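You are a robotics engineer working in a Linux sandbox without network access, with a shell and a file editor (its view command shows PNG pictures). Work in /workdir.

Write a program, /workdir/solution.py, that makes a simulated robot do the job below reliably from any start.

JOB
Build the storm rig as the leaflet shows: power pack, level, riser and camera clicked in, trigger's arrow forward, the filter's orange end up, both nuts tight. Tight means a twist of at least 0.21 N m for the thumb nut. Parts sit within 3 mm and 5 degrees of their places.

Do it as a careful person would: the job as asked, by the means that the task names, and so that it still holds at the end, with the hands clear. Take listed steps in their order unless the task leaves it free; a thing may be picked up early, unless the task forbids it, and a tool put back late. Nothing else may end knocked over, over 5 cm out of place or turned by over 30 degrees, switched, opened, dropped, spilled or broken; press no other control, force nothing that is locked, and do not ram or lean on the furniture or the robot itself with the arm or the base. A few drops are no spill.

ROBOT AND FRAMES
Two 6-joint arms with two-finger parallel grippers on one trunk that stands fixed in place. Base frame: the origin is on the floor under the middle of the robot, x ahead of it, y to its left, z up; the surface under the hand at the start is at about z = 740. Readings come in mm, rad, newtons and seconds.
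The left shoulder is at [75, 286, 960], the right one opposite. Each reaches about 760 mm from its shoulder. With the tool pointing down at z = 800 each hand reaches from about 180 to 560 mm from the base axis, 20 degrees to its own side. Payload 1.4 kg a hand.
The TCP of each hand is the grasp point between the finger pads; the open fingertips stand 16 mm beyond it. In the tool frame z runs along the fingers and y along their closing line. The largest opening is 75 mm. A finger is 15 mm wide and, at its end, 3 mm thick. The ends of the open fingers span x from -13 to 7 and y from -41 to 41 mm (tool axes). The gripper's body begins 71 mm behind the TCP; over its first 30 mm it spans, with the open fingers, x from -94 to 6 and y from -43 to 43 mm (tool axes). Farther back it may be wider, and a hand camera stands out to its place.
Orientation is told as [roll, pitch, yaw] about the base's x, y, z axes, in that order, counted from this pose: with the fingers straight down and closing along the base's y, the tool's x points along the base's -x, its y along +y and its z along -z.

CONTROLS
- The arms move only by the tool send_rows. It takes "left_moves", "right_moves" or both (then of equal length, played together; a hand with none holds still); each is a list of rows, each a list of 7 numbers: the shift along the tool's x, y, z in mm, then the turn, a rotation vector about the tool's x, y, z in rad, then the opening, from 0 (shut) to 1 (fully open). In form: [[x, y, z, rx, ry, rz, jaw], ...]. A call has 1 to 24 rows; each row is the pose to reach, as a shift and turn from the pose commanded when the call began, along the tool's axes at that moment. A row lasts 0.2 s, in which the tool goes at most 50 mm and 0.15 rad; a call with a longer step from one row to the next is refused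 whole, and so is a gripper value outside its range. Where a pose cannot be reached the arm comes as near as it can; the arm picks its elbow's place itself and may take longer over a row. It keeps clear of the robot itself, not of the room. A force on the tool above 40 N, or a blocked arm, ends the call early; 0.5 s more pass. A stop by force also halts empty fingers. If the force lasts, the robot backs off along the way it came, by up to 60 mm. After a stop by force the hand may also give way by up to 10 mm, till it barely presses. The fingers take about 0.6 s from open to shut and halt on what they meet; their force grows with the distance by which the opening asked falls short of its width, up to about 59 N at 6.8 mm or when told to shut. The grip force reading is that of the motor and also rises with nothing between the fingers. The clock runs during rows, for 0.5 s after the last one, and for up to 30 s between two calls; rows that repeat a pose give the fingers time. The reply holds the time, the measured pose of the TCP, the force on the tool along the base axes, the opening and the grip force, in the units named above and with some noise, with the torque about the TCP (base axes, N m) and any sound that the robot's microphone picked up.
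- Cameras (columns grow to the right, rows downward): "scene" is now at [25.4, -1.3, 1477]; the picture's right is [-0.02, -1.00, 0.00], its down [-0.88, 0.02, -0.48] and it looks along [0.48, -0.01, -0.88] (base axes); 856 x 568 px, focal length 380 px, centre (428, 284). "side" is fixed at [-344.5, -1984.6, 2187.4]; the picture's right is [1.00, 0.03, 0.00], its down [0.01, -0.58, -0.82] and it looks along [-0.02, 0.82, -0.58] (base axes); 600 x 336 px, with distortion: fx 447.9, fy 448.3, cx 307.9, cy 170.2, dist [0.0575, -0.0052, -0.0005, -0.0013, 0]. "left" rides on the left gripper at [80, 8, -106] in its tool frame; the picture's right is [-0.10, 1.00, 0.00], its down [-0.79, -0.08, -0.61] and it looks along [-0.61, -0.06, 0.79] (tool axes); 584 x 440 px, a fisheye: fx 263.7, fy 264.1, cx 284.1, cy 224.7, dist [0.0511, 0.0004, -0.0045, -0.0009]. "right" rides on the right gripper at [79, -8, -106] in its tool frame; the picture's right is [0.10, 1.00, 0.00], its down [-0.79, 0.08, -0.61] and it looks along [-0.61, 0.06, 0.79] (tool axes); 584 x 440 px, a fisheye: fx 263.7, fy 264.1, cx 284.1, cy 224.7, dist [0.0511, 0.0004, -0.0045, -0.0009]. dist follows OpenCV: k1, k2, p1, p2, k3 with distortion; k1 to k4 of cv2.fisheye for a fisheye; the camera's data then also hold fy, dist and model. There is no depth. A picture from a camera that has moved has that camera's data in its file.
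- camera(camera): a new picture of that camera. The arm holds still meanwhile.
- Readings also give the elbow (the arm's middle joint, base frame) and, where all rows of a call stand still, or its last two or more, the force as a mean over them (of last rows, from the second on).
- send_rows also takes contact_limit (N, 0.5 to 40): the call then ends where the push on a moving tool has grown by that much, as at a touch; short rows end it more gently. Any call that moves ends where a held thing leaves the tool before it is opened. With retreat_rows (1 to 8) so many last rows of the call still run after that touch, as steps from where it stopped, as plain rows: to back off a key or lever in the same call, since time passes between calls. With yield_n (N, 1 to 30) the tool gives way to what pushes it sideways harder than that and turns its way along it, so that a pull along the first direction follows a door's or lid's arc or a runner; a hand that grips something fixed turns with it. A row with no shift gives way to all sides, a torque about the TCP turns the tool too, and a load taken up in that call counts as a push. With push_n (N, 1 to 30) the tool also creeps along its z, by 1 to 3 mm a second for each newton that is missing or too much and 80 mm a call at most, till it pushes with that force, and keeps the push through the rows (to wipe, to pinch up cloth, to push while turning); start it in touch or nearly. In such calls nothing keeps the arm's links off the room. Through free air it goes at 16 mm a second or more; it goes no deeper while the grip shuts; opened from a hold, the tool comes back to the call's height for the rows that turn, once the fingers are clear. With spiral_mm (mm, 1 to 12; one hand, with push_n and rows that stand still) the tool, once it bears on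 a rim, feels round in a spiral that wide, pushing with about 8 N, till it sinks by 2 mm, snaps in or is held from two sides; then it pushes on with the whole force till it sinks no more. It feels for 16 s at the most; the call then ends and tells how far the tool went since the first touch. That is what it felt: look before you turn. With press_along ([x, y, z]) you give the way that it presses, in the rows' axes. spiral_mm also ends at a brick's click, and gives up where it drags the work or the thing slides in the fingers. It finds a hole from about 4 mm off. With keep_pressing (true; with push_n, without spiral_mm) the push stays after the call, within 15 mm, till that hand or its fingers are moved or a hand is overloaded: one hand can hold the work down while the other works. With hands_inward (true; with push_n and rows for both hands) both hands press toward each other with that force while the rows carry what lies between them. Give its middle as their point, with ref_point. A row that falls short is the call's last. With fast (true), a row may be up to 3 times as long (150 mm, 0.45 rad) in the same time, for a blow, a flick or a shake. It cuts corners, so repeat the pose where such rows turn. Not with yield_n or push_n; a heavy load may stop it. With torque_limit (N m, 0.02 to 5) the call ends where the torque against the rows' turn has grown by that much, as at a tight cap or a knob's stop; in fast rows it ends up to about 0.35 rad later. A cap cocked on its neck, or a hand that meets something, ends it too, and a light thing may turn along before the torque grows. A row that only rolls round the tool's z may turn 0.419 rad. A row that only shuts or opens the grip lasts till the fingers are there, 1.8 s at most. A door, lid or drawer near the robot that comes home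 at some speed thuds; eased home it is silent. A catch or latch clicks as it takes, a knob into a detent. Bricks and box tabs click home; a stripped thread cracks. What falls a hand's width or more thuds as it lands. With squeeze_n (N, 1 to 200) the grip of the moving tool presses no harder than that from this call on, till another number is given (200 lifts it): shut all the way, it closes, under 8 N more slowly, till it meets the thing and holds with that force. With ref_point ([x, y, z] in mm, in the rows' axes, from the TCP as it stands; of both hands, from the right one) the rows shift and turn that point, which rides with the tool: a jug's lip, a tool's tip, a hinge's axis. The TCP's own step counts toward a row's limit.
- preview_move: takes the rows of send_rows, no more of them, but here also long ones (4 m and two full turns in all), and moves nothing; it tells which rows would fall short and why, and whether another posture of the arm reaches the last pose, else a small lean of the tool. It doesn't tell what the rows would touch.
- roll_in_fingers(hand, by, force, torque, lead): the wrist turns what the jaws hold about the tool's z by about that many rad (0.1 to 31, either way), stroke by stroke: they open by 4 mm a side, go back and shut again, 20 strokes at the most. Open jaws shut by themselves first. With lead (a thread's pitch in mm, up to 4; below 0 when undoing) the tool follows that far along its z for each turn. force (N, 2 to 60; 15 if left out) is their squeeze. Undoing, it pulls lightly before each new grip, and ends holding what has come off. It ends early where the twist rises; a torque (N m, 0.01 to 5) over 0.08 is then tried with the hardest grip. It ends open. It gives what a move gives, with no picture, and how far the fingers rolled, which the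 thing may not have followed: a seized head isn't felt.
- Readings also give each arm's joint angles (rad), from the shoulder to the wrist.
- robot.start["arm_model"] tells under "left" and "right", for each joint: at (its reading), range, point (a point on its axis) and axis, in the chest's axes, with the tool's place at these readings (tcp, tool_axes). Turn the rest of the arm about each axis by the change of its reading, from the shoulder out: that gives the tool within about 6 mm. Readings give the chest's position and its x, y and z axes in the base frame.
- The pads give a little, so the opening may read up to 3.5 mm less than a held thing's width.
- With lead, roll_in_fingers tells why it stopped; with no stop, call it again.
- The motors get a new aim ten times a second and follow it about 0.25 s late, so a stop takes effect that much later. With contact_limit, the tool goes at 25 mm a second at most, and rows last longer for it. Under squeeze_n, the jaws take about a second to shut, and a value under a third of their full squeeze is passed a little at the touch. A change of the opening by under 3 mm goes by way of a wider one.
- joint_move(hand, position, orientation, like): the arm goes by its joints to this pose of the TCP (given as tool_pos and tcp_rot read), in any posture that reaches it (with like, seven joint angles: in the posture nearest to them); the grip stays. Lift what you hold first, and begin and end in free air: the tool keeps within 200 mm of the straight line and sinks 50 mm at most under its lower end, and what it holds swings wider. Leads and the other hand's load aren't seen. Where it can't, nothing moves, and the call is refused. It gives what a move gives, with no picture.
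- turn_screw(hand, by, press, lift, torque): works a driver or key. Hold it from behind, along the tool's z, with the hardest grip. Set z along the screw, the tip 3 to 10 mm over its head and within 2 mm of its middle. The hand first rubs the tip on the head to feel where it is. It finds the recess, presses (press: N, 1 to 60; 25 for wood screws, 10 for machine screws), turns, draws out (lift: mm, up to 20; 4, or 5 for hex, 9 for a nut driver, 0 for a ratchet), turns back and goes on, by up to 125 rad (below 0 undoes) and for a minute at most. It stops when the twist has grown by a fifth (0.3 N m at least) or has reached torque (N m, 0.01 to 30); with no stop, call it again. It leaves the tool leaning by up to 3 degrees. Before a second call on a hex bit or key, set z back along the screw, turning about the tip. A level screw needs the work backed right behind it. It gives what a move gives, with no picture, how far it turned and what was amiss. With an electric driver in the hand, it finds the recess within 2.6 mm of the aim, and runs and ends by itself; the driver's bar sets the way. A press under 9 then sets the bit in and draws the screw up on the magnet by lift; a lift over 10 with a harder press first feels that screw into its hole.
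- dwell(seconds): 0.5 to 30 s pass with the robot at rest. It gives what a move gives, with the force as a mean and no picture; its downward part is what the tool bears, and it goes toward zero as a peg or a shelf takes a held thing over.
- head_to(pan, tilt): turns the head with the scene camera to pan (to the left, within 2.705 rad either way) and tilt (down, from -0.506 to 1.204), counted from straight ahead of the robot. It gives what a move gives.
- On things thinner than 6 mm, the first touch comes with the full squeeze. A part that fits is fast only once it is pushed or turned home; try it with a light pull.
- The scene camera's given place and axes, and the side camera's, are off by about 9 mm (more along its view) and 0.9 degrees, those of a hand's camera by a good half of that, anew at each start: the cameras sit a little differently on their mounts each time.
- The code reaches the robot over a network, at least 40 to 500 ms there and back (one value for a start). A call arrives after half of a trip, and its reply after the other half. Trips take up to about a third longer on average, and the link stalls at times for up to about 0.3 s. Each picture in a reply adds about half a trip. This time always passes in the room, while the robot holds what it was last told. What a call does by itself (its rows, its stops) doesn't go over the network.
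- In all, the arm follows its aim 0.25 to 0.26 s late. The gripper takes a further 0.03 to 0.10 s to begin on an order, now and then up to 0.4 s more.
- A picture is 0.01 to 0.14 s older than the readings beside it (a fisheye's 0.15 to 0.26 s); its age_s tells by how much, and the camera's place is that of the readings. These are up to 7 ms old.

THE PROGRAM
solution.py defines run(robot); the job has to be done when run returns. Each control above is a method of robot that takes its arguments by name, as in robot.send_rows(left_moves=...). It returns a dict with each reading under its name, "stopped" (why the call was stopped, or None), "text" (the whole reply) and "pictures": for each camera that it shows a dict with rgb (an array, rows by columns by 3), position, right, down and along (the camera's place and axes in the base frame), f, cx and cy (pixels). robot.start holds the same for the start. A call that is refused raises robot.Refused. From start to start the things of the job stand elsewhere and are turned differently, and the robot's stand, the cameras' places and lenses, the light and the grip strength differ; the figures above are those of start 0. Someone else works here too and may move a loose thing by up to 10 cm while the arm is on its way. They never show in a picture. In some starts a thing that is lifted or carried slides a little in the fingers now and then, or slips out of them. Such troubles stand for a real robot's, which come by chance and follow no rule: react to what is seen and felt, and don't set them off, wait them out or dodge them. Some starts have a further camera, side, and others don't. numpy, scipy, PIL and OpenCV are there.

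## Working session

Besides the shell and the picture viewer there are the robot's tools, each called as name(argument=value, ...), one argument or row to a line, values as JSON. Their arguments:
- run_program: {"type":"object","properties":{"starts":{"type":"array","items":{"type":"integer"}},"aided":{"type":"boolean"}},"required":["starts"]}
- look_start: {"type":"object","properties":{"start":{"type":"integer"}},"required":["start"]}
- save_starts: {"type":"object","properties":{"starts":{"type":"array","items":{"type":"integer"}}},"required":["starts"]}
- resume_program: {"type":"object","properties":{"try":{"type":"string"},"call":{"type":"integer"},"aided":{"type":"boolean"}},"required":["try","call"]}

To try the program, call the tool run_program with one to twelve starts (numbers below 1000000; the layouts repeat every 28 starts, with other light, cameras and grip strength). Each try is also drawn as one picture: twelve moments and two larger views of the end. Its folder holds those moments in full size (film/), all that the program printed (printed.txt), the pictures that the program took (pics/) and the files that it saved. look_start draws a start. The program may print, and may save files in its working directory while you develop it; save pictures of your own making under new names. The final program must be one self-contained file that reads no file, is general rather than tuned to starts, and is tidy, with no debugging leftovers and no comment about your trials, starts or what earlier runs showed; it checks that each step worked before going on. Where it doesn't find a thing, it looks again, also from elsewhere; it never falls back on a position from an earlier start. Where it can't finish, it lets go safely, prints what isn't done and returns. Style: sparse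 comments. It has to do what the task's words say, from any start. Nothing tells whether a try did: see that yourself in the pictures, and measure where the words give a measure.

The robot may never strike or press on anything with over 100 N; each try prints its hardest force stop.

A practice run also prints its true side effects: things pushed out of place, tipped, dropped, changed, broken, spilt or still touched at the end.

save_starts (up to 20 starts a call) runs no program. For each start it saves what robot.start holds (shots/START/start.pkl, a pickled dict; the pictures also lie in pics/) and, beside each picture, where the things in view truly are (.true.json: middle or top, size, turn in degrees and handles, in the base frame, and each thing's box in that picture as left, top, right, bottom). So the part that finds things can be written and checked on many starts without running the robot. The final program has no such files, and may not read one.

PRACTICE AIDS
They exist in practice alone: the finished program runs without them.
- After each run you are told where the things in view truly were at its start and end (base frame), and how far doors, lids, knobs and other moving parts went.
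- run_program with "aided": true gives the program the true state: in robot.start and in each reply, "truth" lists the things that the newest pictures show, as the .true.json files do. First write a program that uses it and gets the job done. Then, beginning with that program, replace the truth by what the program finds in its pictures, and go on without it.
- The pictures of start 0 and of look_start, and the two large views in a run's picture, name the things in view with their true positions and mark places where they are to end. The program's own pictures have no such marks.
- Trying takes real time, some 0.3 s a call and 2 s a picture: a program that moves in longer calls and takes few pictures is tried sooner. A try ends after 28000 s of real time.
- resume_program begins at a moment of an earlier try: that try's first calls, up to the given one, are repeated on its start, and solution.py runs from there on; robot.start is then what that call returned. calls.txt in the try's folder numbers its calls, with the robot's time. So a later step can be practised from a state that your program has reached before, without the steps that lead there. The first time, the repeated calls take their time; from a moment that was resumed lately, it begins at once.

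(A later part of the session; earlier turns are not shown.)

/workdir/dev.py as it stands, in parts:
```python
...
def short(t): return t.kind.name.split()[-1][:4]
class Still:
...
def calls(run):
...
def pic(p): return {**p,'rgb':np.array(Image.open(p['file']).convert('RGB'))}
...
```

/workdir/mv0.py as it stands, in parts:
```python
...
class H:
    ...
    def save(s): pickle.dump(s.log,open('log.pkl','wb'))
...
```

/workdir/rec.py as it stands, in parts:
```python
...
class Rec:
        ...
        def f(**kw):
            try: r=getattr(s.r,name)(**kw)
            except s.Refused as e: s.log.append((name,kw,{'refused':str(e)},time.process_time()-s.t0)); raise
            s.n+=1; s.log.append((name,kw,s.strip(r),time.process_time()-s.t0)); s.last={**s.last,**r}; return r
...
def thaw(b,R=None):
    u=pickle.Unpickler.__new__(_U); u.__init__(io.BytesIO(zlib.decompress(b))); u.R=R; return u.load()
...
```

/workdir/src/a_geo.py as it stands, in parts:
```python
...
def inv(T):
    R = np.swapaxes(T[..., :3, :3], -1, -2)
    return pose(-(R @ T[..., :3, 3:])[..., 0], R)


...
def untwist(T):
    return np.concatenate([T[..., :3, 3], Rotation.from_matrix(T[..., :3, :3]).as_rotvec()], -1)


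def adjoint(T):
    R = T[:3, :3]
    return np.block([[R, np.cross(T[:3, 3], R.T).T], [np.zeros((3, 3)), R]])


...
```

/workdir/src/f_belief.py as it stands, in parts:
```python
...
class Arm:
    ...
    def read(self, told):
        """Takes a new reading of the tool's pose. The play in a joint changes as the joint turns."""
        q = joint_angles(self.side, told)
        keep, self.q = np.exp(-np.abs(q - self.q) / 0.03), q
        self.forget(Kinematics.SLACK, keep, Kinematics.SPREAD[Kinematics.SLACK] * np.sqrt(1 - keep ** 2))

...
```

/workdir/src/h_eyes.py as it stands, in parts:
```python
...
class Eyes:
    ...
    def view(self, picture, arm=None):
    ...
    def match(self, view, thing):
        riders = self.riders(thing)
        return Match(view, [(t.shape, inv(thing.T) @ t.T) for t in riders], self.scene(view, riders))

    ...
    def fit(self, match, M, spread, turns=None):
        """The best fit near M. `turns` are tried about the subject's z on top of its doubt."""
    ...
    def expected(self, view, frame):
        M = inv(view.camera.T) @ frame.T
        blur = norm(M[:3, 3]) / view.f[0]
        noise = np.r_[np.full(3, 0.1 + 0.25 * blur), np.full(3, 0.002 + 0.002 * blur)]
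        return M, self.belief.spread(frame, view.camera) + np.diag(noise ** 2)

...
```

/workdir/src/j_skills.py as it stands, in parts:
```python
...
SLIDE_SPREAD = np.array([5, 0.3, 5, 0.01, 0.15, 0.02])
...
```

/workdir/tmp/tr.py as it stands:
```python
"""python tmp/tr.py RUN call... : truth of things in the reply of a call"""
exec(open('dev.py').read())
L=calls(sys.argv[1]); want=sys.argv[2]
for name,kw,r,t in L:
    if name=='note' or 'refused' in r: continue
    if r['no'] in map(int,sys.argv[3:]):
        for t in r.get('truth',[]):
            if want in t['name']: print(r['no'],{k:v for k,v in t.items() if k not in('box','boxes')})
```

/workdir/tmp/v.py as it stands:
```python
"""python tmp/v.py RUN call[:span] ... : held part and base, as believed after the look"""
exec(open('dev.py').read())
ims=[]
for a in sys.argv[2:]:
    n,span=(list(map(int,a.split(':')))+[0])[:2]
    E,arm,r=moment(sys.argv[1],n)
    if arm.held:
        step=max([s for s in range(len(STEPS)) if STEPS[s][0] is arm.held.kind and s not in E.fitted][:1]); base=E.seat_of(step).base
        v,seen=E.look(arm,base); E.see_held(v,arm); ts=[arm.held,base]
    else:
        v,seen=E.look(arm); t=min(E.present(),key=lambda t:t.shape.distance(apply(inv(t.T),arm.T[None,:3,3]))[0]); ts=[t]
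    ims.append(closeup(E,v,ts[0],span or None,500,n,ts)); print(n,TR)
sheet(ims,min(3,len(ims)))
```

View /workdir/tmp/m.png

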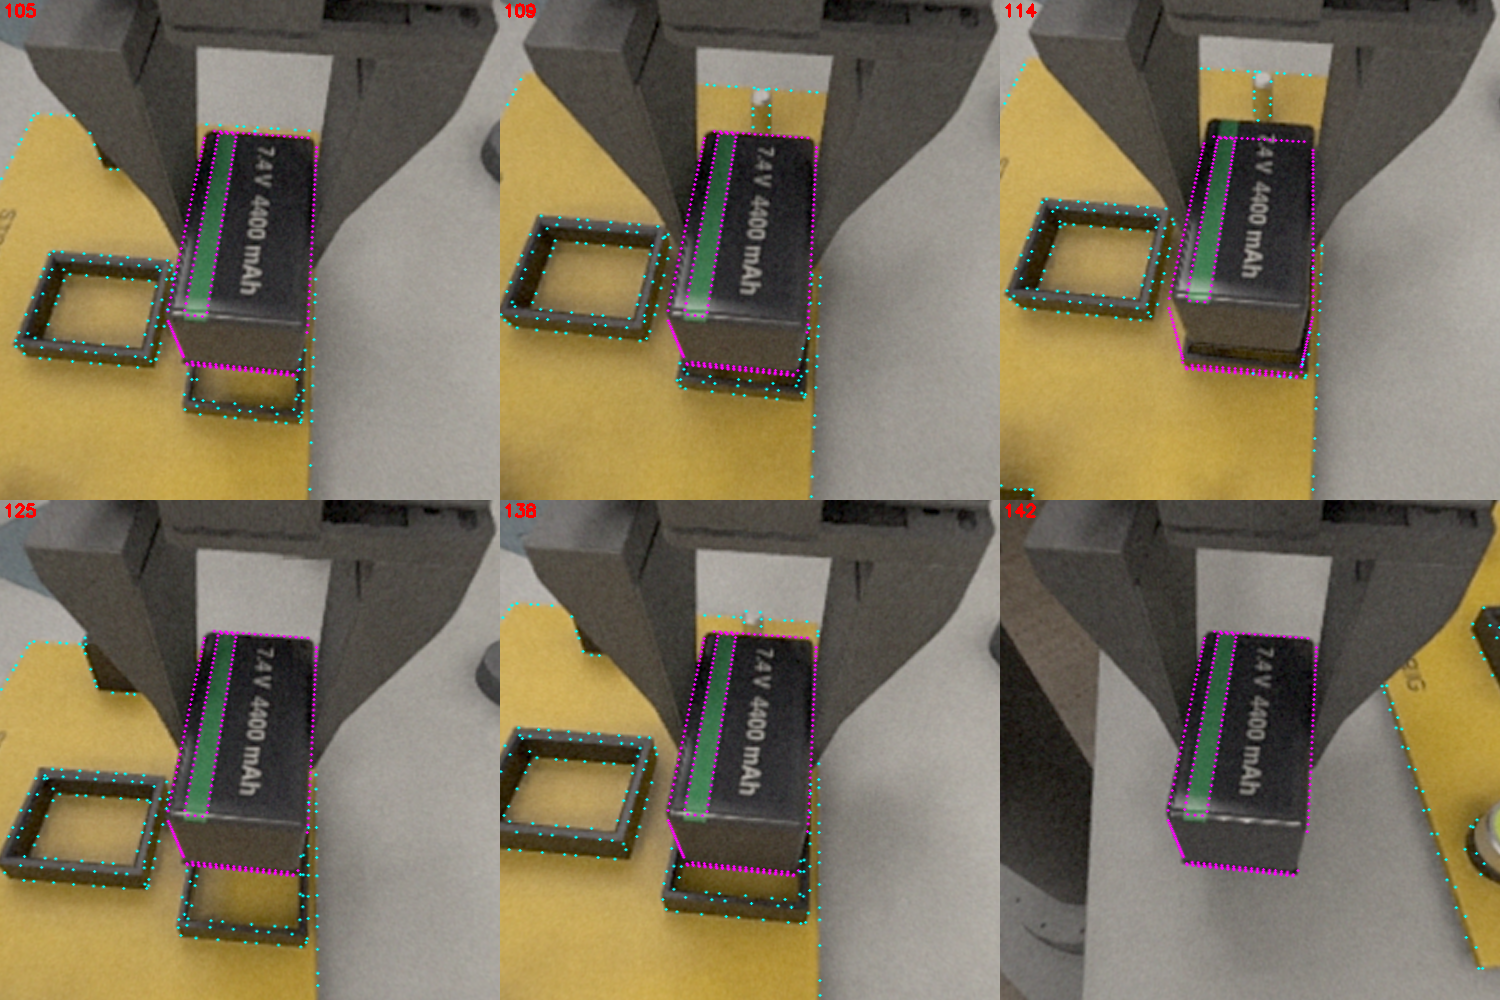

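```bash
cd /workdir && cat src/d_view.py src/b_shape.py
```

```text
# ---------------------------------------------------------------- pictures

def told_pose(picture):
    axes = np.array([picture[k] for k in ('right', 'down', 'along')]).T
    return pose(picture['position'], Rotation.from_matrix(axes).as_matrix())


def tone(rgb):
    """Colours in units of how much a surface's look may vary."""
    t = np.log(np.maximum(rgb, 0) + 0.2) @ np.float32([[0.9, 5, 0], [0.9, -5, -5], [0.9, 0, 5]])
    t[..., 1:] /= np.sqrt(1 + norm(t[..., 1:]) / 1.5)[..., None]
    return t.astype(np.float32)


def likeness(a, b):
    return np.exp(-0.5 * ((a - b) ** 2).sum(-1))


class View:
    """One picture, with its colours scaled so that the table is a neutral 1."""

    def __init__(self, picture, camera):
        self.camera = camera
        self.f = np.array([picture['f'], picture.get('fy', picture['f'])])
        self.c = np.array([picture['cx'], picture['cy']])
        self.fisheye = np.array(picture['dist']) if picture.get('model') == 'fisheye' else None
        self.raw = np.asarray(picture['rgb'], np.float32)
        self.size = np.array(self.raw.shape[1::-1])
        self.blocked = np.zeros(self.raw.shape[:2], np.uint8)
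        self.rgb = self.tones = None

    def balance(self, spots, white):
        """Divides by the table's colour at `spots`, which mostly show it. `white` serves if they are too few."""
        light = 1.0
        if len(spots) > 40:
            logs = np.log(self.sample(spots, cv2.blur(self.raw, (3, 3))) + 1)
            feature = np.c_[logs.mean(1) * 0.25, logs[:, 0] - logs[:, 1], logs[:, 2] - logs[:, 1]]
            crowd = (norm(feature[:, None] - feature) < 0.04).sum(1) * np.exp(2 * logs.min(1))
            like = norm(feature - feature[crowd.argmax()]) < 0.06
            white = np.exp(np.median(logs[like], 0))

            def terms(uv):
                x, y = ((uv - self.c) / 300).T
                return np.stack([1 + 0 * x, x, y, x * x, x * y, y * y], 1)
            A, b = terms(spots[like]), (logs[like] - np.log(white)).mean(1)
            w = np.ones(len(b))
            for _ in range(4):
                k = np.linalg.solve(A.T @ (A * w[:, None]) + np.eye(6), A.T @ (w * b))
                w = 1 / (1 + ((b - A @ k) / 0.03) ** 2)
            coarse = terms(grid(*(np.linspace(0, n, 16) for n in self.size))) @ k
            coarse = np.clip(coarse, (A @ k).min(), (A @ k).max()).reshape(16, 16).T
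            light = cv2.resize(np.exp(coarse), tuple(self.size))[..., None]
        self.rgb = (self.raw / white / light).astype(np.float32)
        self.tones = tone(cv2.GaussianBlur(self.rgb, (0, 0), 0.6))
        return white

    def block(self, X, radii):
        X = apply(inv(self.camera.T), X)
        for uv, x, r in zip(self.project(X), X, radii):
            if x[2] > r:
                cv2.circle(self.blocked, tuple(uv.astype(int).tolist()), int(r * self.f[0] / x[2]) + 3, 1, -1)

    def project(self, X):
        if self.fisheye is None:
            return self.c + self.f * X[..., :2] / np.maximum(X[..., 2:], 1)
        r = np.hypot(X[..., 0], X[..., 1]) + 1e-9
        t = np.minimum(np.arctan2(r, X[..., 2]), 1.5)
        return self.c + self.f * X[..., :2] * (t * np.polyval([*self.fisheye[::-1], 1], t * t) / r)[..., None]

    def rays(self, uv):
        m = (np.asarray(uv, float) - self.c) / self.f
        if self.fisheye is None:
            return unit(np.concatenate([m, np.ones_like(m[..., :1])], -1))
        r = t = norm(m)[..., None] + 1e-9
        for _ in range(5):
            t = r / np.polyval([*self.fisheye[::-1], 1], t * t)
        return np.concatenate([m / r * np.sin(t), np.cos(t)], -1)

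    def pixel(self, X):
        return self.project(apply(inv(self.camera.T), X))

    def sample(self, uv, image):
        flat = np.asarray(uv, np.float32).reshape(-1, 2)
        if not len(flat):
            return np.zeros(np.shape(uv)[:-1] + image.shape[2:])
        spots = np.resize(flat, (-(-len(flat) // 512), 512, 2))
        out = cv2.remap(image, spots, None, cv2.INTER_LINEAR, borderMode=cv2.BORDER_REPLICATE)
        return out.reshape(-1, *image.shape[2:])[:len(flat)].reshape(np.shape(uv)[:-1] + image.shape[2:])

    def shows(self, uv, margin=3):
        inside = ((uv > margin) & (uv < self.size - 1 - margin)).all(-1)
        if self.fisheye is not None:
            inside &= norm(uv - self.c) < 296 - margin
        return inside & (self.sample(uv, self.blocked) == 0)


def first_hits(scene, dirs, shrink=0.0, up=EZ):
    """Casts rays from the camera into a list of (shape, pose in the camera's frame)."""
    best, owner = np.full(len(dirs), np.inf), np.full(len(dirs), -1)
    colour, normal = np.tile([0.92, 0.92, 0.92, 1], (len(dirs), 1)), np.zeros((len(dirs), 3))
    for i, (shape, M) in enumerate(scene):
        t, which, n = shape.cast(-M[:3, 3] @ M[:3, :3], dirs @ M[:3, :3], shrink)
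        m = t < best
        best[m], owner[m], colour[m], normal[m] = t[m], i, shape.colours[which[m]], n[m] @ M[:3, :3].T
    shade = colour[:, 3] + (1 - colour[:, 3]) * np.maximum(normal @ up, 0)
    return best, owner, colour[:, :3] * shade[:, None], normal


def thinned(index, most):
    return index[np.unique(np.linspace(0, len(index) - 1, min(most, len(index))).astype(int))]


class Match:
    """Compares parts, a list of (shape, pose in the subject's frame), with a picture.

    M stands for the subject's pose in the camera's frame; `others` may hide it.
    """

    def __init__(self, view, parts, others):
        self.view, self.parts, self.others, self.up = view, parts, others, view.camera.T[2, :3]
        self.skin = np.vstack([apply(L, shape.skin) for shape, L in parts])
        self.middle = (self.skin.min(0) + self.skin.max(0)) / 2
        self.reach = norm(self.skin - self.middle).max()

    def size(self, M):
        return self.view.f[0] * self.reach / max(norm(apply(M, self.middle)), self.reach)

    def nearby(self, M, extra=0.0):
        def cone(X, reach):
            return unit(X), np.arcsin(reach / norm(X)) if reach < norm(X) else PI
        axis, width = cone(apply(M, self.middle), self.reach)
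        cones = [cone(apply(N, shape.middle), shape.reach) for shape, N in self.others]
        return [other for other, (a, w) in zip(self.others, cones) if np.arccos(min(a @ axis, 1)) < width + w + extra]

    def edges(self, M, others, most):
        """The edge points that the picture should show, with the colours to either side."""
        view, own = self.view, [(shape, M @ L) for shape, L in self.parts]
        rows = []
        for (shape, L), (_, N) in zip(self.parts, own):
            P, T, fillet, keep = shape.outline(inv(N)[:3, 3])
            rows.append(np.c_[apply(L, P), T @ L[:3, :3].T, fillet][keep])
        rows = np.vstack(rows)
        P, fillet, X = rows[:, :3], rows[:, 6], apply(M, rows[:, :3])
        uv = view.project(X)
        along = view.project(X + rows[:, 3:6] @ M[:3, :3].T) - uv
        index = thinned(np.flatnonzero(view.shows(uv) & (X[:, 2] > 5) & (norm(along) > 0.12)), 3 * most)
        scene = own + others
        index = thinned(index[first_hits(scene, unit(X[index]), 0.3)[0] > norm(X[index]) - 0.5 - 1.5 * fillet[index]], most)
        uv, normal = uv[index], unit(along[index]) @ [[0, 1], [-1, 0]]
        aside = normal * (1.2 + 0.45 * fillet[index] * view.f[0] / norm(X[index]))[:, None]
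        sides = first_hits(scene, view.rays(np.vstack([uv - aside, uv + aside])), up=self.up)
        (t0, t1), (o0, o1), (c0, c1), (n0, n1) = (np.split(x, 2) for x in sides)
        strong = norm(c1 - c0) > 0.2
        crease = ((n0 * n1).sum(1) < 0.8) | (o0 != o1) | (np.abs(np.minimum(t0, 1e4) - np.minimum(t1, 1e4)) > 8)
        real = (strong | crease) & ((o0 >= 0) & (o0 < len(own)) | (o1 >= 0) & (o1 < len(own)))
        return Edges(view, P[index][real], uv[real], normal[real], (c1 - c0)[real])

    def face(self, M, others, most):
        """Pixels that the parts should cover, their colours, and which of them nothing else hides."""
        view, own = self.view, [(shape, M @ L) for shape, L in self.parts]
        uv = np.clip(view.project(apply(M, self.skin)), -100, view.size + 100)
        lo, hi = uv.min(0) - 1, uv.max(0) + 1
        step = max(1.0, np.sqrt(np.prod(hi - lo) / (3 * most)))
        uv = grid(*(np.arange(a + step / 2, b, step) for a, b in zip(lo, hi)))
        depth, owner, colour, _ = first_hits(own, view.rays(uv), up=self.up)
        index = thinned(np.flatnonzero(owner >= 0), most)
        free = view.shows(uv[index]) & (first_hits(others, view.rays(uv[index]))[0] > depth[index])
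        return uv[index], colour[index], free

    def colours(self, M):
        """The share of the parts that is in sight, and how well its colours agree. Near the hand it may lie in shadow."""
        uv, colours, free = self.face(M, self.nearby(M), 400)
        if free.sum() < 5:
            return 0.0, 0.0
        shades = (1, 0.75, 0.5) if norm(apply(M, self.middle)) < 180 else (1,)
        shown = self.view.sample(uv[free], self.view.tones)
        return free.mean(), max(likeness(shown, tone(shade * colours[free])).mean() for shade in shades)

    def pixel_rates(self, M):
        moved = self.view.project(apply(M @ twist(np.vstack([np.zeros(6), 1e-4 * np.eye(6)])), self.middle))
        return moved[0], (moved[1:] - moved[0]).T / 1e-4

    def search(self, M, spread, turns):
        """Shifts and turns the parts' look across the picture. Gives (score, pose) for each turn."""
        view, size = self.view, self.size(M)
        centre, J = self.pixel_rates(M)
        C = J @ spread @ J.T + np.eye(2)
        span = np.minimum(3 * np.sqrt(np.diag(C)), 110)
        step = max(np.clip(size / 22, 1, 3.5), np.sqrt(span.prod() / 350))
        shifts = grid(*(np.arange(-(s // step), s // step + 1) * step for s in span))
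        far = ((shifts @ np.linalg.inv(C)) * shifts).sum(1)
        shifts, far = shifts[far < 9.5][:, None], far[far < 9.5]
        soft = cv2.GaussianBlur(view.rgb, (0, 0), 0.5 * step)
        hiders = self.hiders(M, centre, span + 1.3 * size)
        found = []
        for turn in turns:
            N = M @ pose(self.middle) @ spin(2, turn) @ pose(-self.middle)
            edges, (uv, colours, _) = self.edges(N, [], 110), self.face(N, [], 90)
            if len(edges.uv) < 6 or len(uv) < 4:
                continue
            at, across = edges.uv + shifts, (0.7 + 0.8 * step) * edges.normal
            response = np.minimum(edges.response(view.sample(at + across, soft) - view.sample(at - across, soft)), 1)
            alike = likeness(view.sample(uv + shifts, view.tones), tone(colours))
            score = 1 - 0.012 * far
            for value, where, weight in ((response, at, edges.trust), (alike, uv + shifts, np.ones(len(uv)))):
                score = score * ((value + (0.4 - value) * view.sample(where, hiders)) @ weight) / weight.sum()
            found.append((score.max(), self.steer(N, spread, centre + shifts[score.argmax(), 0])))
        return found

    def hiders(self, M, centre, span):
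        """1 at the pixels about `centre` where something lies before the parts."""
        view = self.view
        mask = np.ones(view.blocked.shape, np.float32)
        lo, hi = np.maximum(centre - span, 1).astype(int), np.minimum(centre + span, view.size - 1).astype(int)
        if (hi > lo + 1).all():
            counts = np.minimum(hi - lo, 70)
            uv = grid(*(np.linspace(a, b, n) for a, b, n in zip(lo, hi - 1, counts)))
            depth = first_hits(self.nearby(M, span.max() / view.f[0]), view.rays(uv))[0]
            hidden = (depth < norm(apply(M, self.middle)) + 0.3 * self.reach) | ~view.shows(uv, 1)
            mask[lo[1]:hi[1], lo[0]:hi[0]] = cv2.resize(np.float32(hidden.reshape(counts).T), tuple(hi - lo))
        return mask

    def steer(self, M, spread, target):
        for _ in range(3):
            centre, J = self.pixel_rates(M)
            M = M @ twist(spread @ J.T @ np.linalg.solve(J @ spread @ J.T + 0.1 * np.eye(2), target - centre))
        return M

    def refine(self, M, prior, spread, reaches):
        """Fits the pose to the picture's edges. Gives it, the share of the edges found, and what they tell (6x6)."""
        stiff, others = np.linalg.inv(spread), self.nearby(M, 0.05)
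        for reach in reaches:
            edges = self.edges(M, others, 450)
            if len(edges.uv) < 10:
                return M, 0.0, np.zeros((6, 6))
            offset, quality = edges.offsets(reach)
            length = edges.trust.sum() * min(1.0, 6 * self.size(M) / len(offset))
            weight = quality * edges.trust * min(length, 60) / edges.trust.sum() / 0.45 ** 2
            for width in np.linspace(reach, max(0.3 * reach, 0.6), 4):
                J, moved = edges.rates(M)
                miss = offset - moved
                w = weight / (1 + (miss / width) ** 2) ** 2
                info = J.T @ (J * w[:, None])
                M = M @ twist(np.linalg.solve(info + stiff, J.T @ (w * miss) + stiff @ untwist(inv(M) @ prior)))
        return M, np.average((quality > 0.3) & (np.abs(miss) < 1.2), weights=edges.trust ** 2), info


class Edges:
    def __init__(self, view, P, uv, normal, change):
        self.view, self.P, self.uv, self.normal, self.change = view, P, uv, normal, change
        self.strong = norm(change) > 0.2
        self.trust = np.where(self.strong, 1.0, 0.2)

    def response(self, step):
        """How well the colour steps (..., edge, 3) match the expected ones; 1 is well."""
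        signed = np.einsum('...ij,ij->...i', step, unit(self.change) / (0.1 + 0.3 * norm(self.change))[:, None])
        return np.where(self.strong, np.maximum(signed, 0), norm(step) / 0.25)

    def offsets(self, reach):
        """Distance along each normal to the best matching step in the picture, and its quality."""
        s = np.arange(-reach - 1.5, reach + 1.6, 0.5)
        across, side = self.uv + s[:, None, None] * self.normal, self.normal @ [[0, 1], [-1, 0]]
        profile = sum(self.view.sample(across + k * side, self.view.rgb) for k in (-1, 0, 1)) / 3
        response = self.response(profile[4:] - profile[:-4])
        a, b, c, s = response[:-2], response[1:-1], response[2:], s[3:-3]
        merit = np.where((b >= a) & (b > c), np.minimum(b, 1.2) + 0.1 * b, 0) * np.exp(-(s[:, None] / reach) ** 2)
        k, n = merit.argmax(0), np.arange(len(side))
        a, b, c = a[k, n], b[k, n], c[k, n]
        offset = s[k] + 0.25 * np.clip((a - c) / np.minimum(a - 2 * b + c, -1e-6), -1, 1)
        return offset, np.where(merit[k, n] > 0, np.clip((b - 0.2) / 0.6, 0, 1), 0)

    def rates(self, M):
        X = apply(M, self.P)
        uv = self.view.project(X)
        grad = ((self.view.project(X + 0.1 * M[:3, :3].T[:, None]) - uv) * self.normal).sum(-1).T * 10
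        return np.hstack([grad, np.cross(self.P, grad)]), ((uv - self.uv) * self.normal).sum(1)


# ---------------------------------------------------------------- shapes

FACES = ((0, 3, 2, 1), (4, 5, 6, 7), (0, 1, 5, 4), (1, 2, 6, 5), (2, 3, 7, 6), (3, 0, 4, 7))


def prism(colour, low, high, fillet=0.0):
    return dict(colour=colour, corners=np.array([*low, *high], float), fillet=fillet)


def box(colour, x, y, z, fillet=0.0, top=None):
    """A span is (from, to), or one number for a width about zero. `top` tapers the box."""
    def ring(x, y, z):
        (x0, x1), (y0, y1) = [sorted(s) if isinstance(s, tuple) else (-s / 2, s / 2) for s in (x, y)]
        return [(x0, y0, z), (x1, y0, z), (x1, y1, z), (x0, y1, z)]
    return prism(colour, ring(x, y, z[0]), ring(*(top or (x, y)), z[1]), fillet)


def rod(colour, diameter, at, span, axis=2, fillet=0.0, bore=0.0):
    centre = np.insert(np.array(at, float), axis, 0)
    return dict(colour=colour, radius=diameter / 2, centre=centre, span=span, axis=axis, fillet=fillet, bore=bore / 2)


def frame(colour, at, inside, outside, z):
    (x, y), (a, b), (c, d) = at, np.divide(inside, 2), np.divide(outside, 2)
    return [box(colour, (x - c, x - a), (y - d, y + d), z), box(colour, (x + a, x + c), (y - d, y + d), z),
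            box(colour, (x - a, x + a), (y - d, y - b), z), box(colour, (x - a, x + a), (y + b, y + d), z)]


def prism_planes(corners):
    quads = corners[np.array(FACES)]
    normals = unit(np.cross(quads[:, 2] - quads[:, 0], quads[:, 3] - quads[:, 1]))
    return normals, (normals * quads.mean(1)).sum(1)


def prism_edges(solid, step):
    corners, r = solid['corners'], solid['fillet']
    normals, _ = prism_planes(corners)
    for f, g in itertools.combinations(range(6), 2):
        shared = sorted(set(FACES[f]) & set(FACES[g]))
        if len(shared) < 2:
            continue
        a, b = corners[shared]
        length = norm(b - a)
        if length > 2 * r + 2.5:
            s = np.arange(r + 1, length - r - 1, step)
            s += (length - r - 1 - s[-1]) / 2
            along, n1, n2 = (b - a) / length, normals[f], normals[g]
            P = a + s[:, None] * along - r * (n1 + n2) / (1 + n1 @ n2)
            yield P, along, n1, n2, r


def rod_edges(solid, step):
    k, r, (lo, hi) = solid['axis'], solid['fillet'], solid['span']
    axis, u, v = np.roll(np.eye(3), -k, 0)
    for radius, out, r in ((solid['radius'], 1, r), (solid['bore'], -1, 0)):
        if radius:
            a = np.linspace(0, 2 * PI, max(12, int(6.3 * radius / step)), endpoint=False)[:, None]
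            radial = np.cos(a) * u + np.sin(a) * v
            for end, s in ((lo, -1), (hi, 1)):
                P = solid['centre'] + (radius - r) * radial + (end - s * r) * axis
                yield P, np.cross(axis, radial), out * radial, s * axis, r
    s = np.arange(lo + 1 + solid['fillet'], hi - 1 - solid['fillet'], step)
    for side in (axis, -axis):
        yield solid['centre'] + s[:, None] * axis, side, np.zeros(3), np.zeros(3), solid['radius']


def block_of(solid):
    """A solid as an obstacle: its frame, half sizes, and the radius of its corners about that frame's z."""
    if 'corners' in solid:
        lo, hi = solid['corners'].min(0), solid['corners'].max(0)
        return pose((lo + hi) / 2), (hi - lo) / 2, 0.0
    axes, r, (lo, hi) = np.roll(np.eye(3), -solid['axis'] - 1, 0).T, solid['radius'], solid['span']
    return pose(solid['centre'] + axes[:, 2] * (lo + hi) / 2, axes), np.array([r, r, (hi - lo) / 2]), r


class Shape:
    """A union of coloured prisms and rods, with sample points along its edges."""

    def __init__(self, solids, step=2.0):
        prisms = [s for s in solids if 'corners' in s]
        self.rods = [s for s in solids if 'radius' in s]
        self.solids = prisms + self.rods
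        planes = [prism_planes(s['corners']) for s in prisms]
        self.normals = np.array([p[0] for p in planes]).reshape(-1, 6, 3)
        self.offsets = np.array([p[1] for p in planes]).reshape(-1, 6)
        self.colours = np.array([s['colour'] for s in self.solids], float)
        rows = []
        for s in self.solids:
            for P, *rest in (prism_edges if 'corners' in s else rod_edges)(s, step):
                rows.append(np.hstack([P, *(np.broadcast_to(c, P.shape) for c in rest[:3]), np.full((len(P), 1), rest[3])]))
        self.edges = np.vstack(rows)
        frames, self.halves, self.radii = (np.array(x) for x in zip(*map(block_of, self.solids)))
        self.to_blocks = inv(frames)
        self.skin = self.cover(frames)
        self.lo, self.hi = self.skin.min(0), self.skin.max(0)
        self.middle = (self.lo + self.hi) / 2
        self.reach = norm(self.hi - self.lo) / 2 + 1

    def cover(self, frames, step=13):
        points = []
        for T, half, r in zip(frames, self.halves, self.radii):
            P = grid(*(np.linspace(-h, h, int(2 * h / step) + 2 + (r > 0)) for h in half))
            P = P[(np.abs(P) > half - 1e-6).any(1)]
            if r:
                P[:, :2] *= r / np.maximum(norm(P[:, :2]), r)[:, None]
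            points.append(apply(T, P))
        points = np.vstack(points)
        points = points[self.distance(points) > -0.6]
        return points[np.unique(np.round(points / 5), axis=0, return_index=True)[1]]

    def distance(self, X):
        """Signed distance from points (n, 3) to the solids' bounding blocks."""
        d = np.abs(apply(self.to_blocks, X)) - self.halves[:, None]
        r = self.radii[:, None]
        a, b = d[..., 0] + r, d[..., 1] + r
        flat = np.hypot(np.maximum(a, 0), np.maximum(b, 0)) + np.minimum(np.maximum(a, b), 0) - r
        up = d[..., 2]
        return (np.hypot(np.maximum(flat, 0), np.maximum(up, 0)) + np.minimum(np.maximum(flat, up), 0)).min(0)

    def cast(self, eye, dirs, shrink=0.0):
        """Distance, solid and surface normal where each ray from `eye` first hits."""
        best, which, normal = np.full(len(dirs), np.inf), np.zeros(len(dirs), int), np.zeros((len(dirs), 3))
        to_middle = self.middle - eye
        near = to_middle @ to_middle - np.maximum(dirs @ to_middle, 0) ** 2 < self.reach ** 2
        near |= norm(to_middle) < self.reach
        if not near.any():
            return best, which, normal
        D = dirs[near]
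        rows = np.arange(len(D))
        hits, normals = [], []
        if len(self.normals):
            rate = (D @ self.normals.reshape(-1, 3).T).reshape(len(D), -1, 6)
            t = (self.offsets - shrink - self.normals @ eye) / np.where(np.abs(rate) < 1e-9, 1e-9, rate)
            enter = np.where(rate <= -1e-9, t, -np.inf)
            first, last = enter.max(2), np.where(rate > -1e-9, t, np.inf).min(2)
            first = np.where((first < last) & (first > 0), first, np.inf)
            s = first.argmin(1)
            hits.append((first[rows, s], s))
            normals.append(self.normals[s, enter[rows, s].argmax(1)])
        for i, s in enumerate(self.rods, len(self.normals)):
            t, n = self.cast_rod(s, eye, D, shrink)
            hits.append((t, np.full(len(D), i)))
            normals.append(n)
        hits = np.array(hits)
        k = hits[:, 0].argmin(0)
        best[near], which[near], normal[near] = hits[k, 0, rows], hits[k, 1, rows], np.array(normals)[k, rows]
        return best, which, normal

    @staticmethod
    def cast_rod(s, eye, D, shrink):
        k = s['axis']
        flat = 1 - np.eye(3)[k]
        o, d = (eye - s['centre']) * flat, D * flat
        a, b = (d * d).sum(1) + 1e-12, d @ o

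        def wall(radius):
            root = np.sqrt(np.maximum(b * b - a * (o @ o - radius ** 2), 0))
            return (-b - root) / a, (-b + root) / a
        rate = np.where(np.abs(D[:, k]) < 1e-9, 1e-9, D[:, k])
        caps = (np.array([s['span'][0] + shrink, s['span'][1] - shrink])[:, None] - eye[k]) / rate
        t0, t1 = wall(s['radius'] - shrink)
        first, last = np.maximum(t0, caps.min(0)), np.minimum(t1, caps.max(0))
        side = np.where(t0 > caps.min(0), 1.0, 0.0)
        if s['bore']:
            h0, h1 = wall(s['bore'] + shrink)
            inside = (first > h0) & (first < h1)
            first, side = np.where(inside, h1, first), np.where(inside, -1.0, side)
        normal = np.where(side[:, None] != 0, side[:, None] * unit(o + first[:, None] * d),
                          -np.sign(rate)[:, None] * np.eye(3)[k])
        return np.where((first < last) & (first > 0), first, np.inf), normal

    def outline(self, eye):
        """The edge points as seen from `eye`: place, tangent, rounding, and whether each can show."""
        E = self.edges
        P, T, n1, n2, r = E[:, :3], E[:, 3:6], E[:, 6:9], E[:, 9:12], E[:, 12]
        view = unit(eye - P)
        f1, f2 = (n1 * view).sum(1), (n2 * view).sum(1)
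        across = unit(np.cross(T, view))
        across *= np.where(((n1 + n2) * across).sum(1) < 0, -1, 1)[:, None]
        contour = f1 * f2 <= 0
        keep = contour | ((f1 > 0) & (r < 1.2))
        P = P + r[:, None] * np.where(contour[:, None], across, unit(n1 + n2))
        return P, T, np.where(n1.any(1), r, 0), keep
```

```bash
cd /workdir && python show.py "026_start5" 3 299 322 | cut -c1-190; python tmp/tr.py 026_start5 trig 301 303 309 311 313 319 ; python tmp/tr.py 026_start3 post 537 543 546 551 559 571 578; python tmp/tr.py 026_start3 plate 551;  python tmp/v.py 026_start3 543:330 551:330 578:330 && cp tmp/m.png tmp/m1.png && python tmp/v.py 026_start5 303:130 313:130 319:130 && python -c "
from PIL import Image;import numpy as np
Image.fromarray(np.vstack([np.array(Image.open('/workdir/tmp/m1.png')),np.array(Image.open('/workdir/tmp/m.png'))])).save('/workdir/tmp/m.png')"
```

```text
== 026_start5
299 look plat0.64/2 came0.67/1
299 left [-0.1 0.1 0.6] ['snap']
299 step 6 lightning trigger right 0.0 3.9 False
300 r 16  [373.3 -463.3 895. ] F [-2. 2. -1.] w 51.8 
301 r 15  [307. -657. 831.5] F [0. 0. 1.] w 51.8 
302 look stan0.80/2 trig0.88/7 nut0.77/3 filt0.93/1 filt0.90/4
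303 r 6  [305.9 -658.7 799.4] F [-0. 0. 2.] w 51.8 
304 look stan0.83/8 trig0.85/7 nut0.69/1 filt0.93/2 filt0.92/4
305 r 7 {'contact_limit': 14} [303.9 -659.7 783.7] F [0. 0. 1.] w 51.8 stopped in row 6 (right hand): the force on the tool changed by as much as was asked; the commanded pose now lies on th
305 PRINT Setback: the right hand met something on its way.
306 r 5  [304.4 -659.1 810.7] F [1. -0. -1.] w 51.8 
307 r 14  [132.6 -618.3 940.1] F [-1. 1. -1.] w 51.8 
308 r 14  [79.3 -531.5 1006.7] F [-0. 2. -1.] w 51.8 
309 survey plat0.83/1 roof0.99/3 leaf0.88/12 nut0.91/2 nut0.79/1 trig0.89/1 hold0.89/3
309 step 6 lightning trigger right 0.0 1.6 True
310 r 14  [296.6 -660.7 827.3] F [-2. 2. 1.] w 51.8 
311 look hold0.64/2 stan0.71/1 trig0.84/1 nut0.86/1 filt0.94/2 filt0.86/1
312 r 6  [301.3 -662.9 796.8] F [-1. 1. 0.] w 51.8 
313 look hold0.70/1 stan0.66/1 trig0.83/4 nut0.84/1 filt0.95/2 filt0.87/2
314 r 7 {'contact_limit': 14} [300.7 -662.4 770.7] F [-2. 1. 2.] w 51.8 
315 r 1  [301.2 -662.8 770.5] F [-1. 2. 0.] w 33.2 
316 r 5  [301.4 -660.2 786.8] F [0. -1. -2.] w 33.2 
317 r 3  [302.1 -662.3 791.3] F [2. -2. -0.] w 33.2 
318 r 16  [426.4 -486.6 789.2] F [-0. -0. 0.] w 32.9 
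319 look hold0.78/2 nut0.86/1
319 held !trig0.67/97
319 PRINT Setback: the lightning trigger does not show in the hand.
319 PRINT Setback: there is no room for the hand at the lightning trigger.
320 r 15  [436.5 -452.3 802.9] F [-3. 1. -0.] w 32.9 
321 r 15  [457.3 -444. 788.9] F [-1. -1. -0.] w 32.9 
322 look plat0.60/2 stan0.66/3 filt0.82/0 filt0.91/1
322 held !trig0.67/87
322 PRINT Setback: the lightning trigger does not show in the hand.
301 {'name': 'lightning trigger', 'centre': [308.0, -651.0, 755.0], 'size': [34.0, 45.0, 30.0], 'yaw': -29.0, 'tilt': 0, 'foot_top_z': [740.0, 770.0]}
303 {'name': 'lightning trigger', 'centre': [308.0, -651.0, 755.0], 'size': [34.0, 45.0, 30.0], 'yaw': -29.0, 'tilt': 0, 'foot_top_z': [740.0, 770.0]}
309 {'name': 'lightning trigger', 'centre': [308.0, -651.0, 755.0], 'size': [34.0, 45.0, 30.0], 'yaw': -29.0, 'tilt': 0, 'foot_top_z': [740.0, 770.0]}
311 {'name': 'lightning trigger', 'centre': [308.0, -651.0, 755.0], 'size': [34.0, 45.0, 30.0], 'yaw': -29.0, 'tilt': 0, 'foot_top_z': [740.0, 770.0]}
313 {'name': 'lightning trigger', 'centre': [308.0, -651.0, 755.0], 'size': [34.0, 45.0, 30.0], 'yaw': -29.0, 'tilt': 0, 'foot_top_z': [740.0, 770.0]}
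319 {'name': 'lightning trigger', 'centre': [429.0, -480.0, 766.0], 'size': [34.0, 45.0, 30.0], 'yaw': -35.0, 'tilt': 3, 'foot_top_z': [750.0, 782.0]}
537 {'name': 'roof post', 'centre': [555.0, 220.0, 847.0], 'size': [16.0, 16.0, 204.0], 'yaw': -90.0, 'tilt': 0, 'foot_top_z': [745.0, 949.0]}
537 {'name': 'roof post', 'centre': [393.0, -127.0, 851.0], 'size': [16.0, 16.0, 204.0], 'yaw': -165.0, 'tilt': 0, 'foot_top_z': [749.0, 953.0]}
543 {'name': 'roof post', 'centre': [345.0, 65.0, 898.0], 'size': [16.0, 16.0, 204.0], 'yaw': -165.0, 'tilt': 0, 'foot_top_z': [796.0, 1000.0]}
543 {'name': 'roof post', 'centre': [393.0, -127.0, 851.0], 'size': [16.0, 16.0, 204.0], 'yaw': -165.0, 'tilt': 0, 'foot_top_z': [749.0, 953.0]}
546 {'name': 'roof post', 'centre': [343.0, 58.0, 885.0], 'size': [16.0, 16.0, 204.0], 'yaw': -165.0, 'tilt': 2, 'foot_top_z': [783.0, 987.0]}
546 {'name': 'roof post', 'centre': [393.0, -127.0, 851.0], 'size': [16.0, 16.0, 204.0], 'yaw': -165.0, 'tilt': 0, 'foot_top_z': [749.0, 953.0]}
551 {'name': 'roof post', 'centre': [342.0, 57.0, 883.0], 'size': [16.0, 16.0, 204.0], 'yaw': -165.0, 'tilt': 2, 'foot_top_z': [781.0, 985.0]}
551 {'name': 'roof post', 'centre': [393.0, -127.0, 851.0], 'size': [16.0, 16.0, 204.0], 'yaw': -165.0, 'tilt': 0, 'foot_top_z': [749.0, 953.0]}
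559 {'name': 'roof post', 'centre': [343.0, 57.0, 883.0], 'size': [16.0, 16.0, 204.0], 'yaw': -166.0, 'tilt': 2, 'foot_top_z': [780.0, 985.0]}
559 {'name': 'roof post', 'centre': [393.0, -127.0, 851.0], 'size': [16.0, 16.0, 204.0], 'yaw': -165.0, 'tilt': 0, 'foot_top_z': [749.0, 953.0]}
571 {'name': 'roof post', 'centre': [342.0, 59.0, 881.0], 'size': [16.0, 16.0, 204.0], 'yaw': -165.0, 'tilt': 1, 'foot_top_z': [779.0, 983.0]}
571 {'name': 'roof post', 'centre': [393.0, -127.0, 851.0], 'size': [16.0, 16.0, 204.0], 'yaw': -165.0, 'tilt': 0, 'foot_top_z': [749.0, 953.0]}
578 {'name': 'roof post', 'centre': [341.0, 60.0, 851.0], 'size': [16.0, 16.0, 204.0], 'yaw': -165.0, 'tilt': 0, 'foot_top_z': [749.0, 953.0]}
578 {'name': 'roof post', 'centre': [393.0, -127.0, 851.0], 'size': [16.0, 16.0, 204.0], 'yaw': -165.0, 'tilt': 0, 'foot_top_z': [749.0, 953.0]}
551 {'name': 'ground plate', 'centre': [387.0, -28.0, 760.0], 'size': [250.0, 170.0, 41.0], 'yaw': -75.0, 'tilt': 0, 'foot_top_z': [740.0, 781.0]}
543 ['post0.70/6']
551 ['post0.72/0']
578 ['post0.78/1']Traceback (most recent call last):
  File "/workdir/tmp/v.py", line 6, in <module>
    E,arm,r=moment(sys.argv[1],n)
            ~~~~~~^^^^^^^^^^^^^^^
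  File "<string>", line 83, in moment
KeyError: 'camera'
```

View /workdir/tmp/m.png

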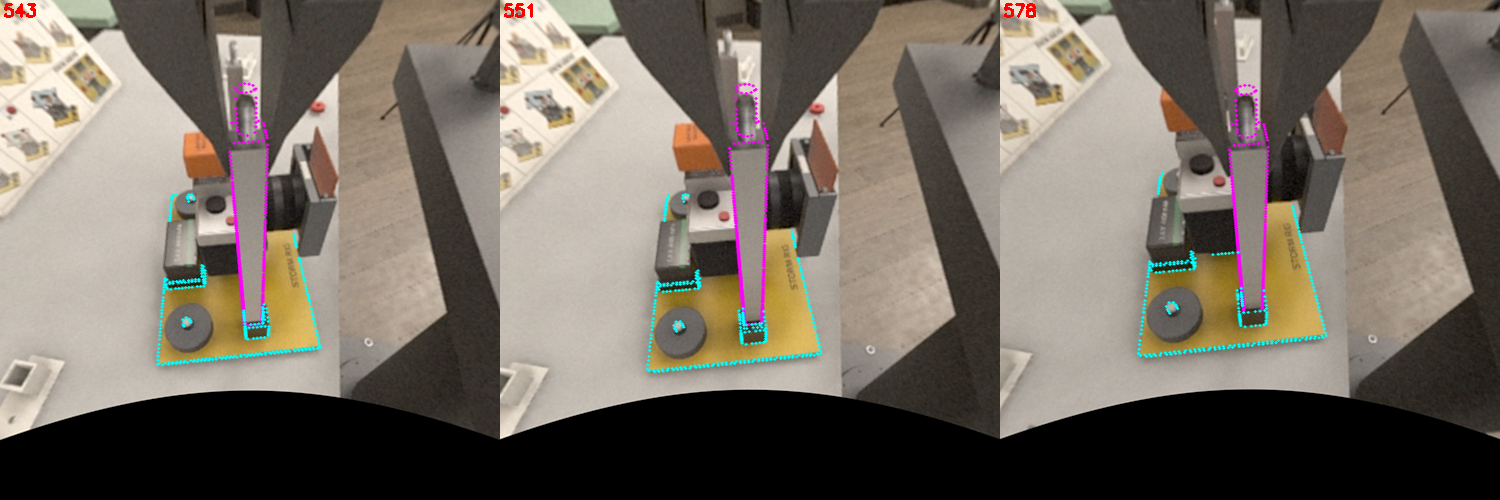

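```bash
cd /workdir && python tmp/v.py 026_start5 304:130 313:130 319:130
```

```text
304 ['stan0.83/8', 'trig0.85/7', 'nut0.69/1', 'filt0.93/2', 'filt0.92/4']
313 ['hold0.70/1', 'stan0.66/1', 'trig0.83/4', 'nut0.84/1', 'filt0.95/2', 'filt0.87/2']
319 ['!trig0.67/97']
```

View /workdir/tmp/m.png

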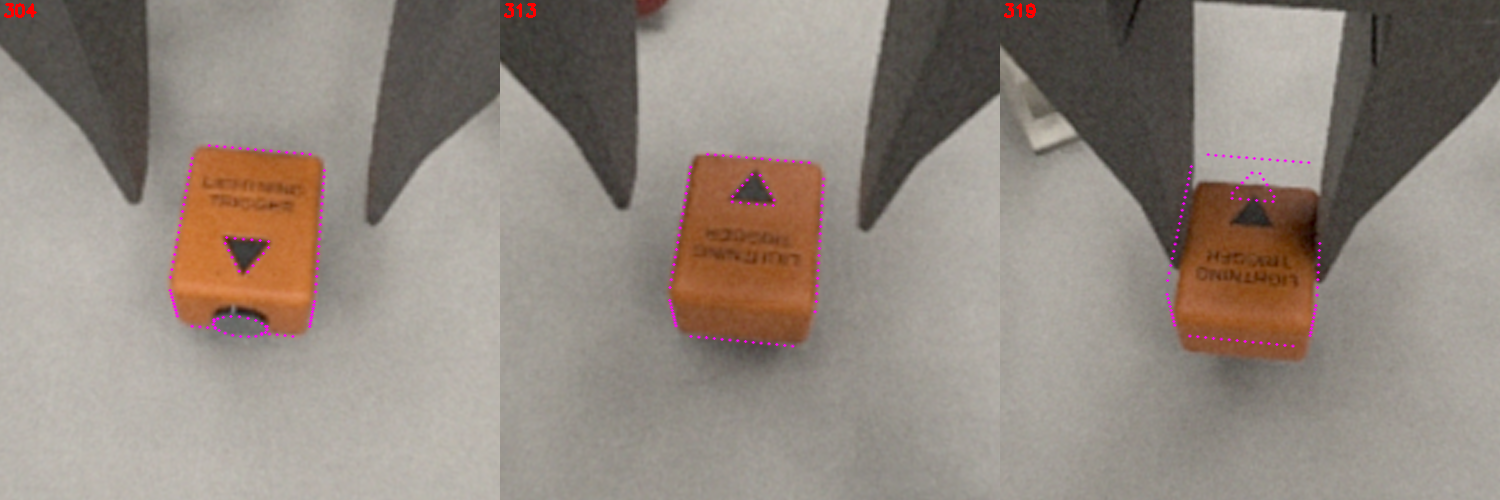

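```bash
cd /workdir
cat > tmp/hs.py <<'E'
exec(open('dev.py').read())
_c={}
def states(run):
    L=calls(run); state=None
    for i,(name,kw,r,t) in enumerate(L):
        if name=='note':
            if r[0]=='state': state=r[1]
        elif name=='camera':
            nxt=[l[2][0] for l in L[i+1:i+3] if l[0]=='note']
            yield state,kw['camera'],r,nxt
if __name__=='__main__':
  for run in sys.argv[1:]:
    last=None
    for state,c,r,nxt in states(run):
        if 'held' not in nxt: continue
        E=thaw(state,Still(None)); arm={a.name:a for a in E.arms}[c]; part=arm.held
        first=last is None or last[0] is not part.kind or r['no']-last[1]>9; last=part.kind,r['no']
        if not first: continue
        v=E.view(pic(r['pictures'][c]),arm)
        match,(M,spread)=E.match(v,part),E.expected(v,part)
        slide=adjoint(inv(part.local))*SLIDE_SPREAD
        fixed=E.fit(match,M,spread*0+np.diag(np.square([.3,.3,.3,.003,.003,.003]))); a=E.fit(match,M,spread); b=E.fit(match,M,spread+slide@slide.T)
        def sh(f): return (untwist(part.local@inv(M)@f.M@inv(part.local))*np.r_[1,1,1,57,57,57])[[0,2,4]].round(1)
        print(run[-1],r['no'],short(part),'%.2f %.2f %.2f'%(fixed.merit,a.merit,b.merit),sh(a),sh(b))
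E
(python tmp/hs.py 026_start0 026_start2 026_start4 > tmp/a.txt & python tmp/hs.py 026_start3 026_start5 026_start8 > tmp/b.txt; wait); cat tmp/a.txt tmp/b.txt | sed 's/  */ /g; s/\[ /[/g' | paste - - | column -t -s$'\t'
```

```text
bash: column: command not found
```

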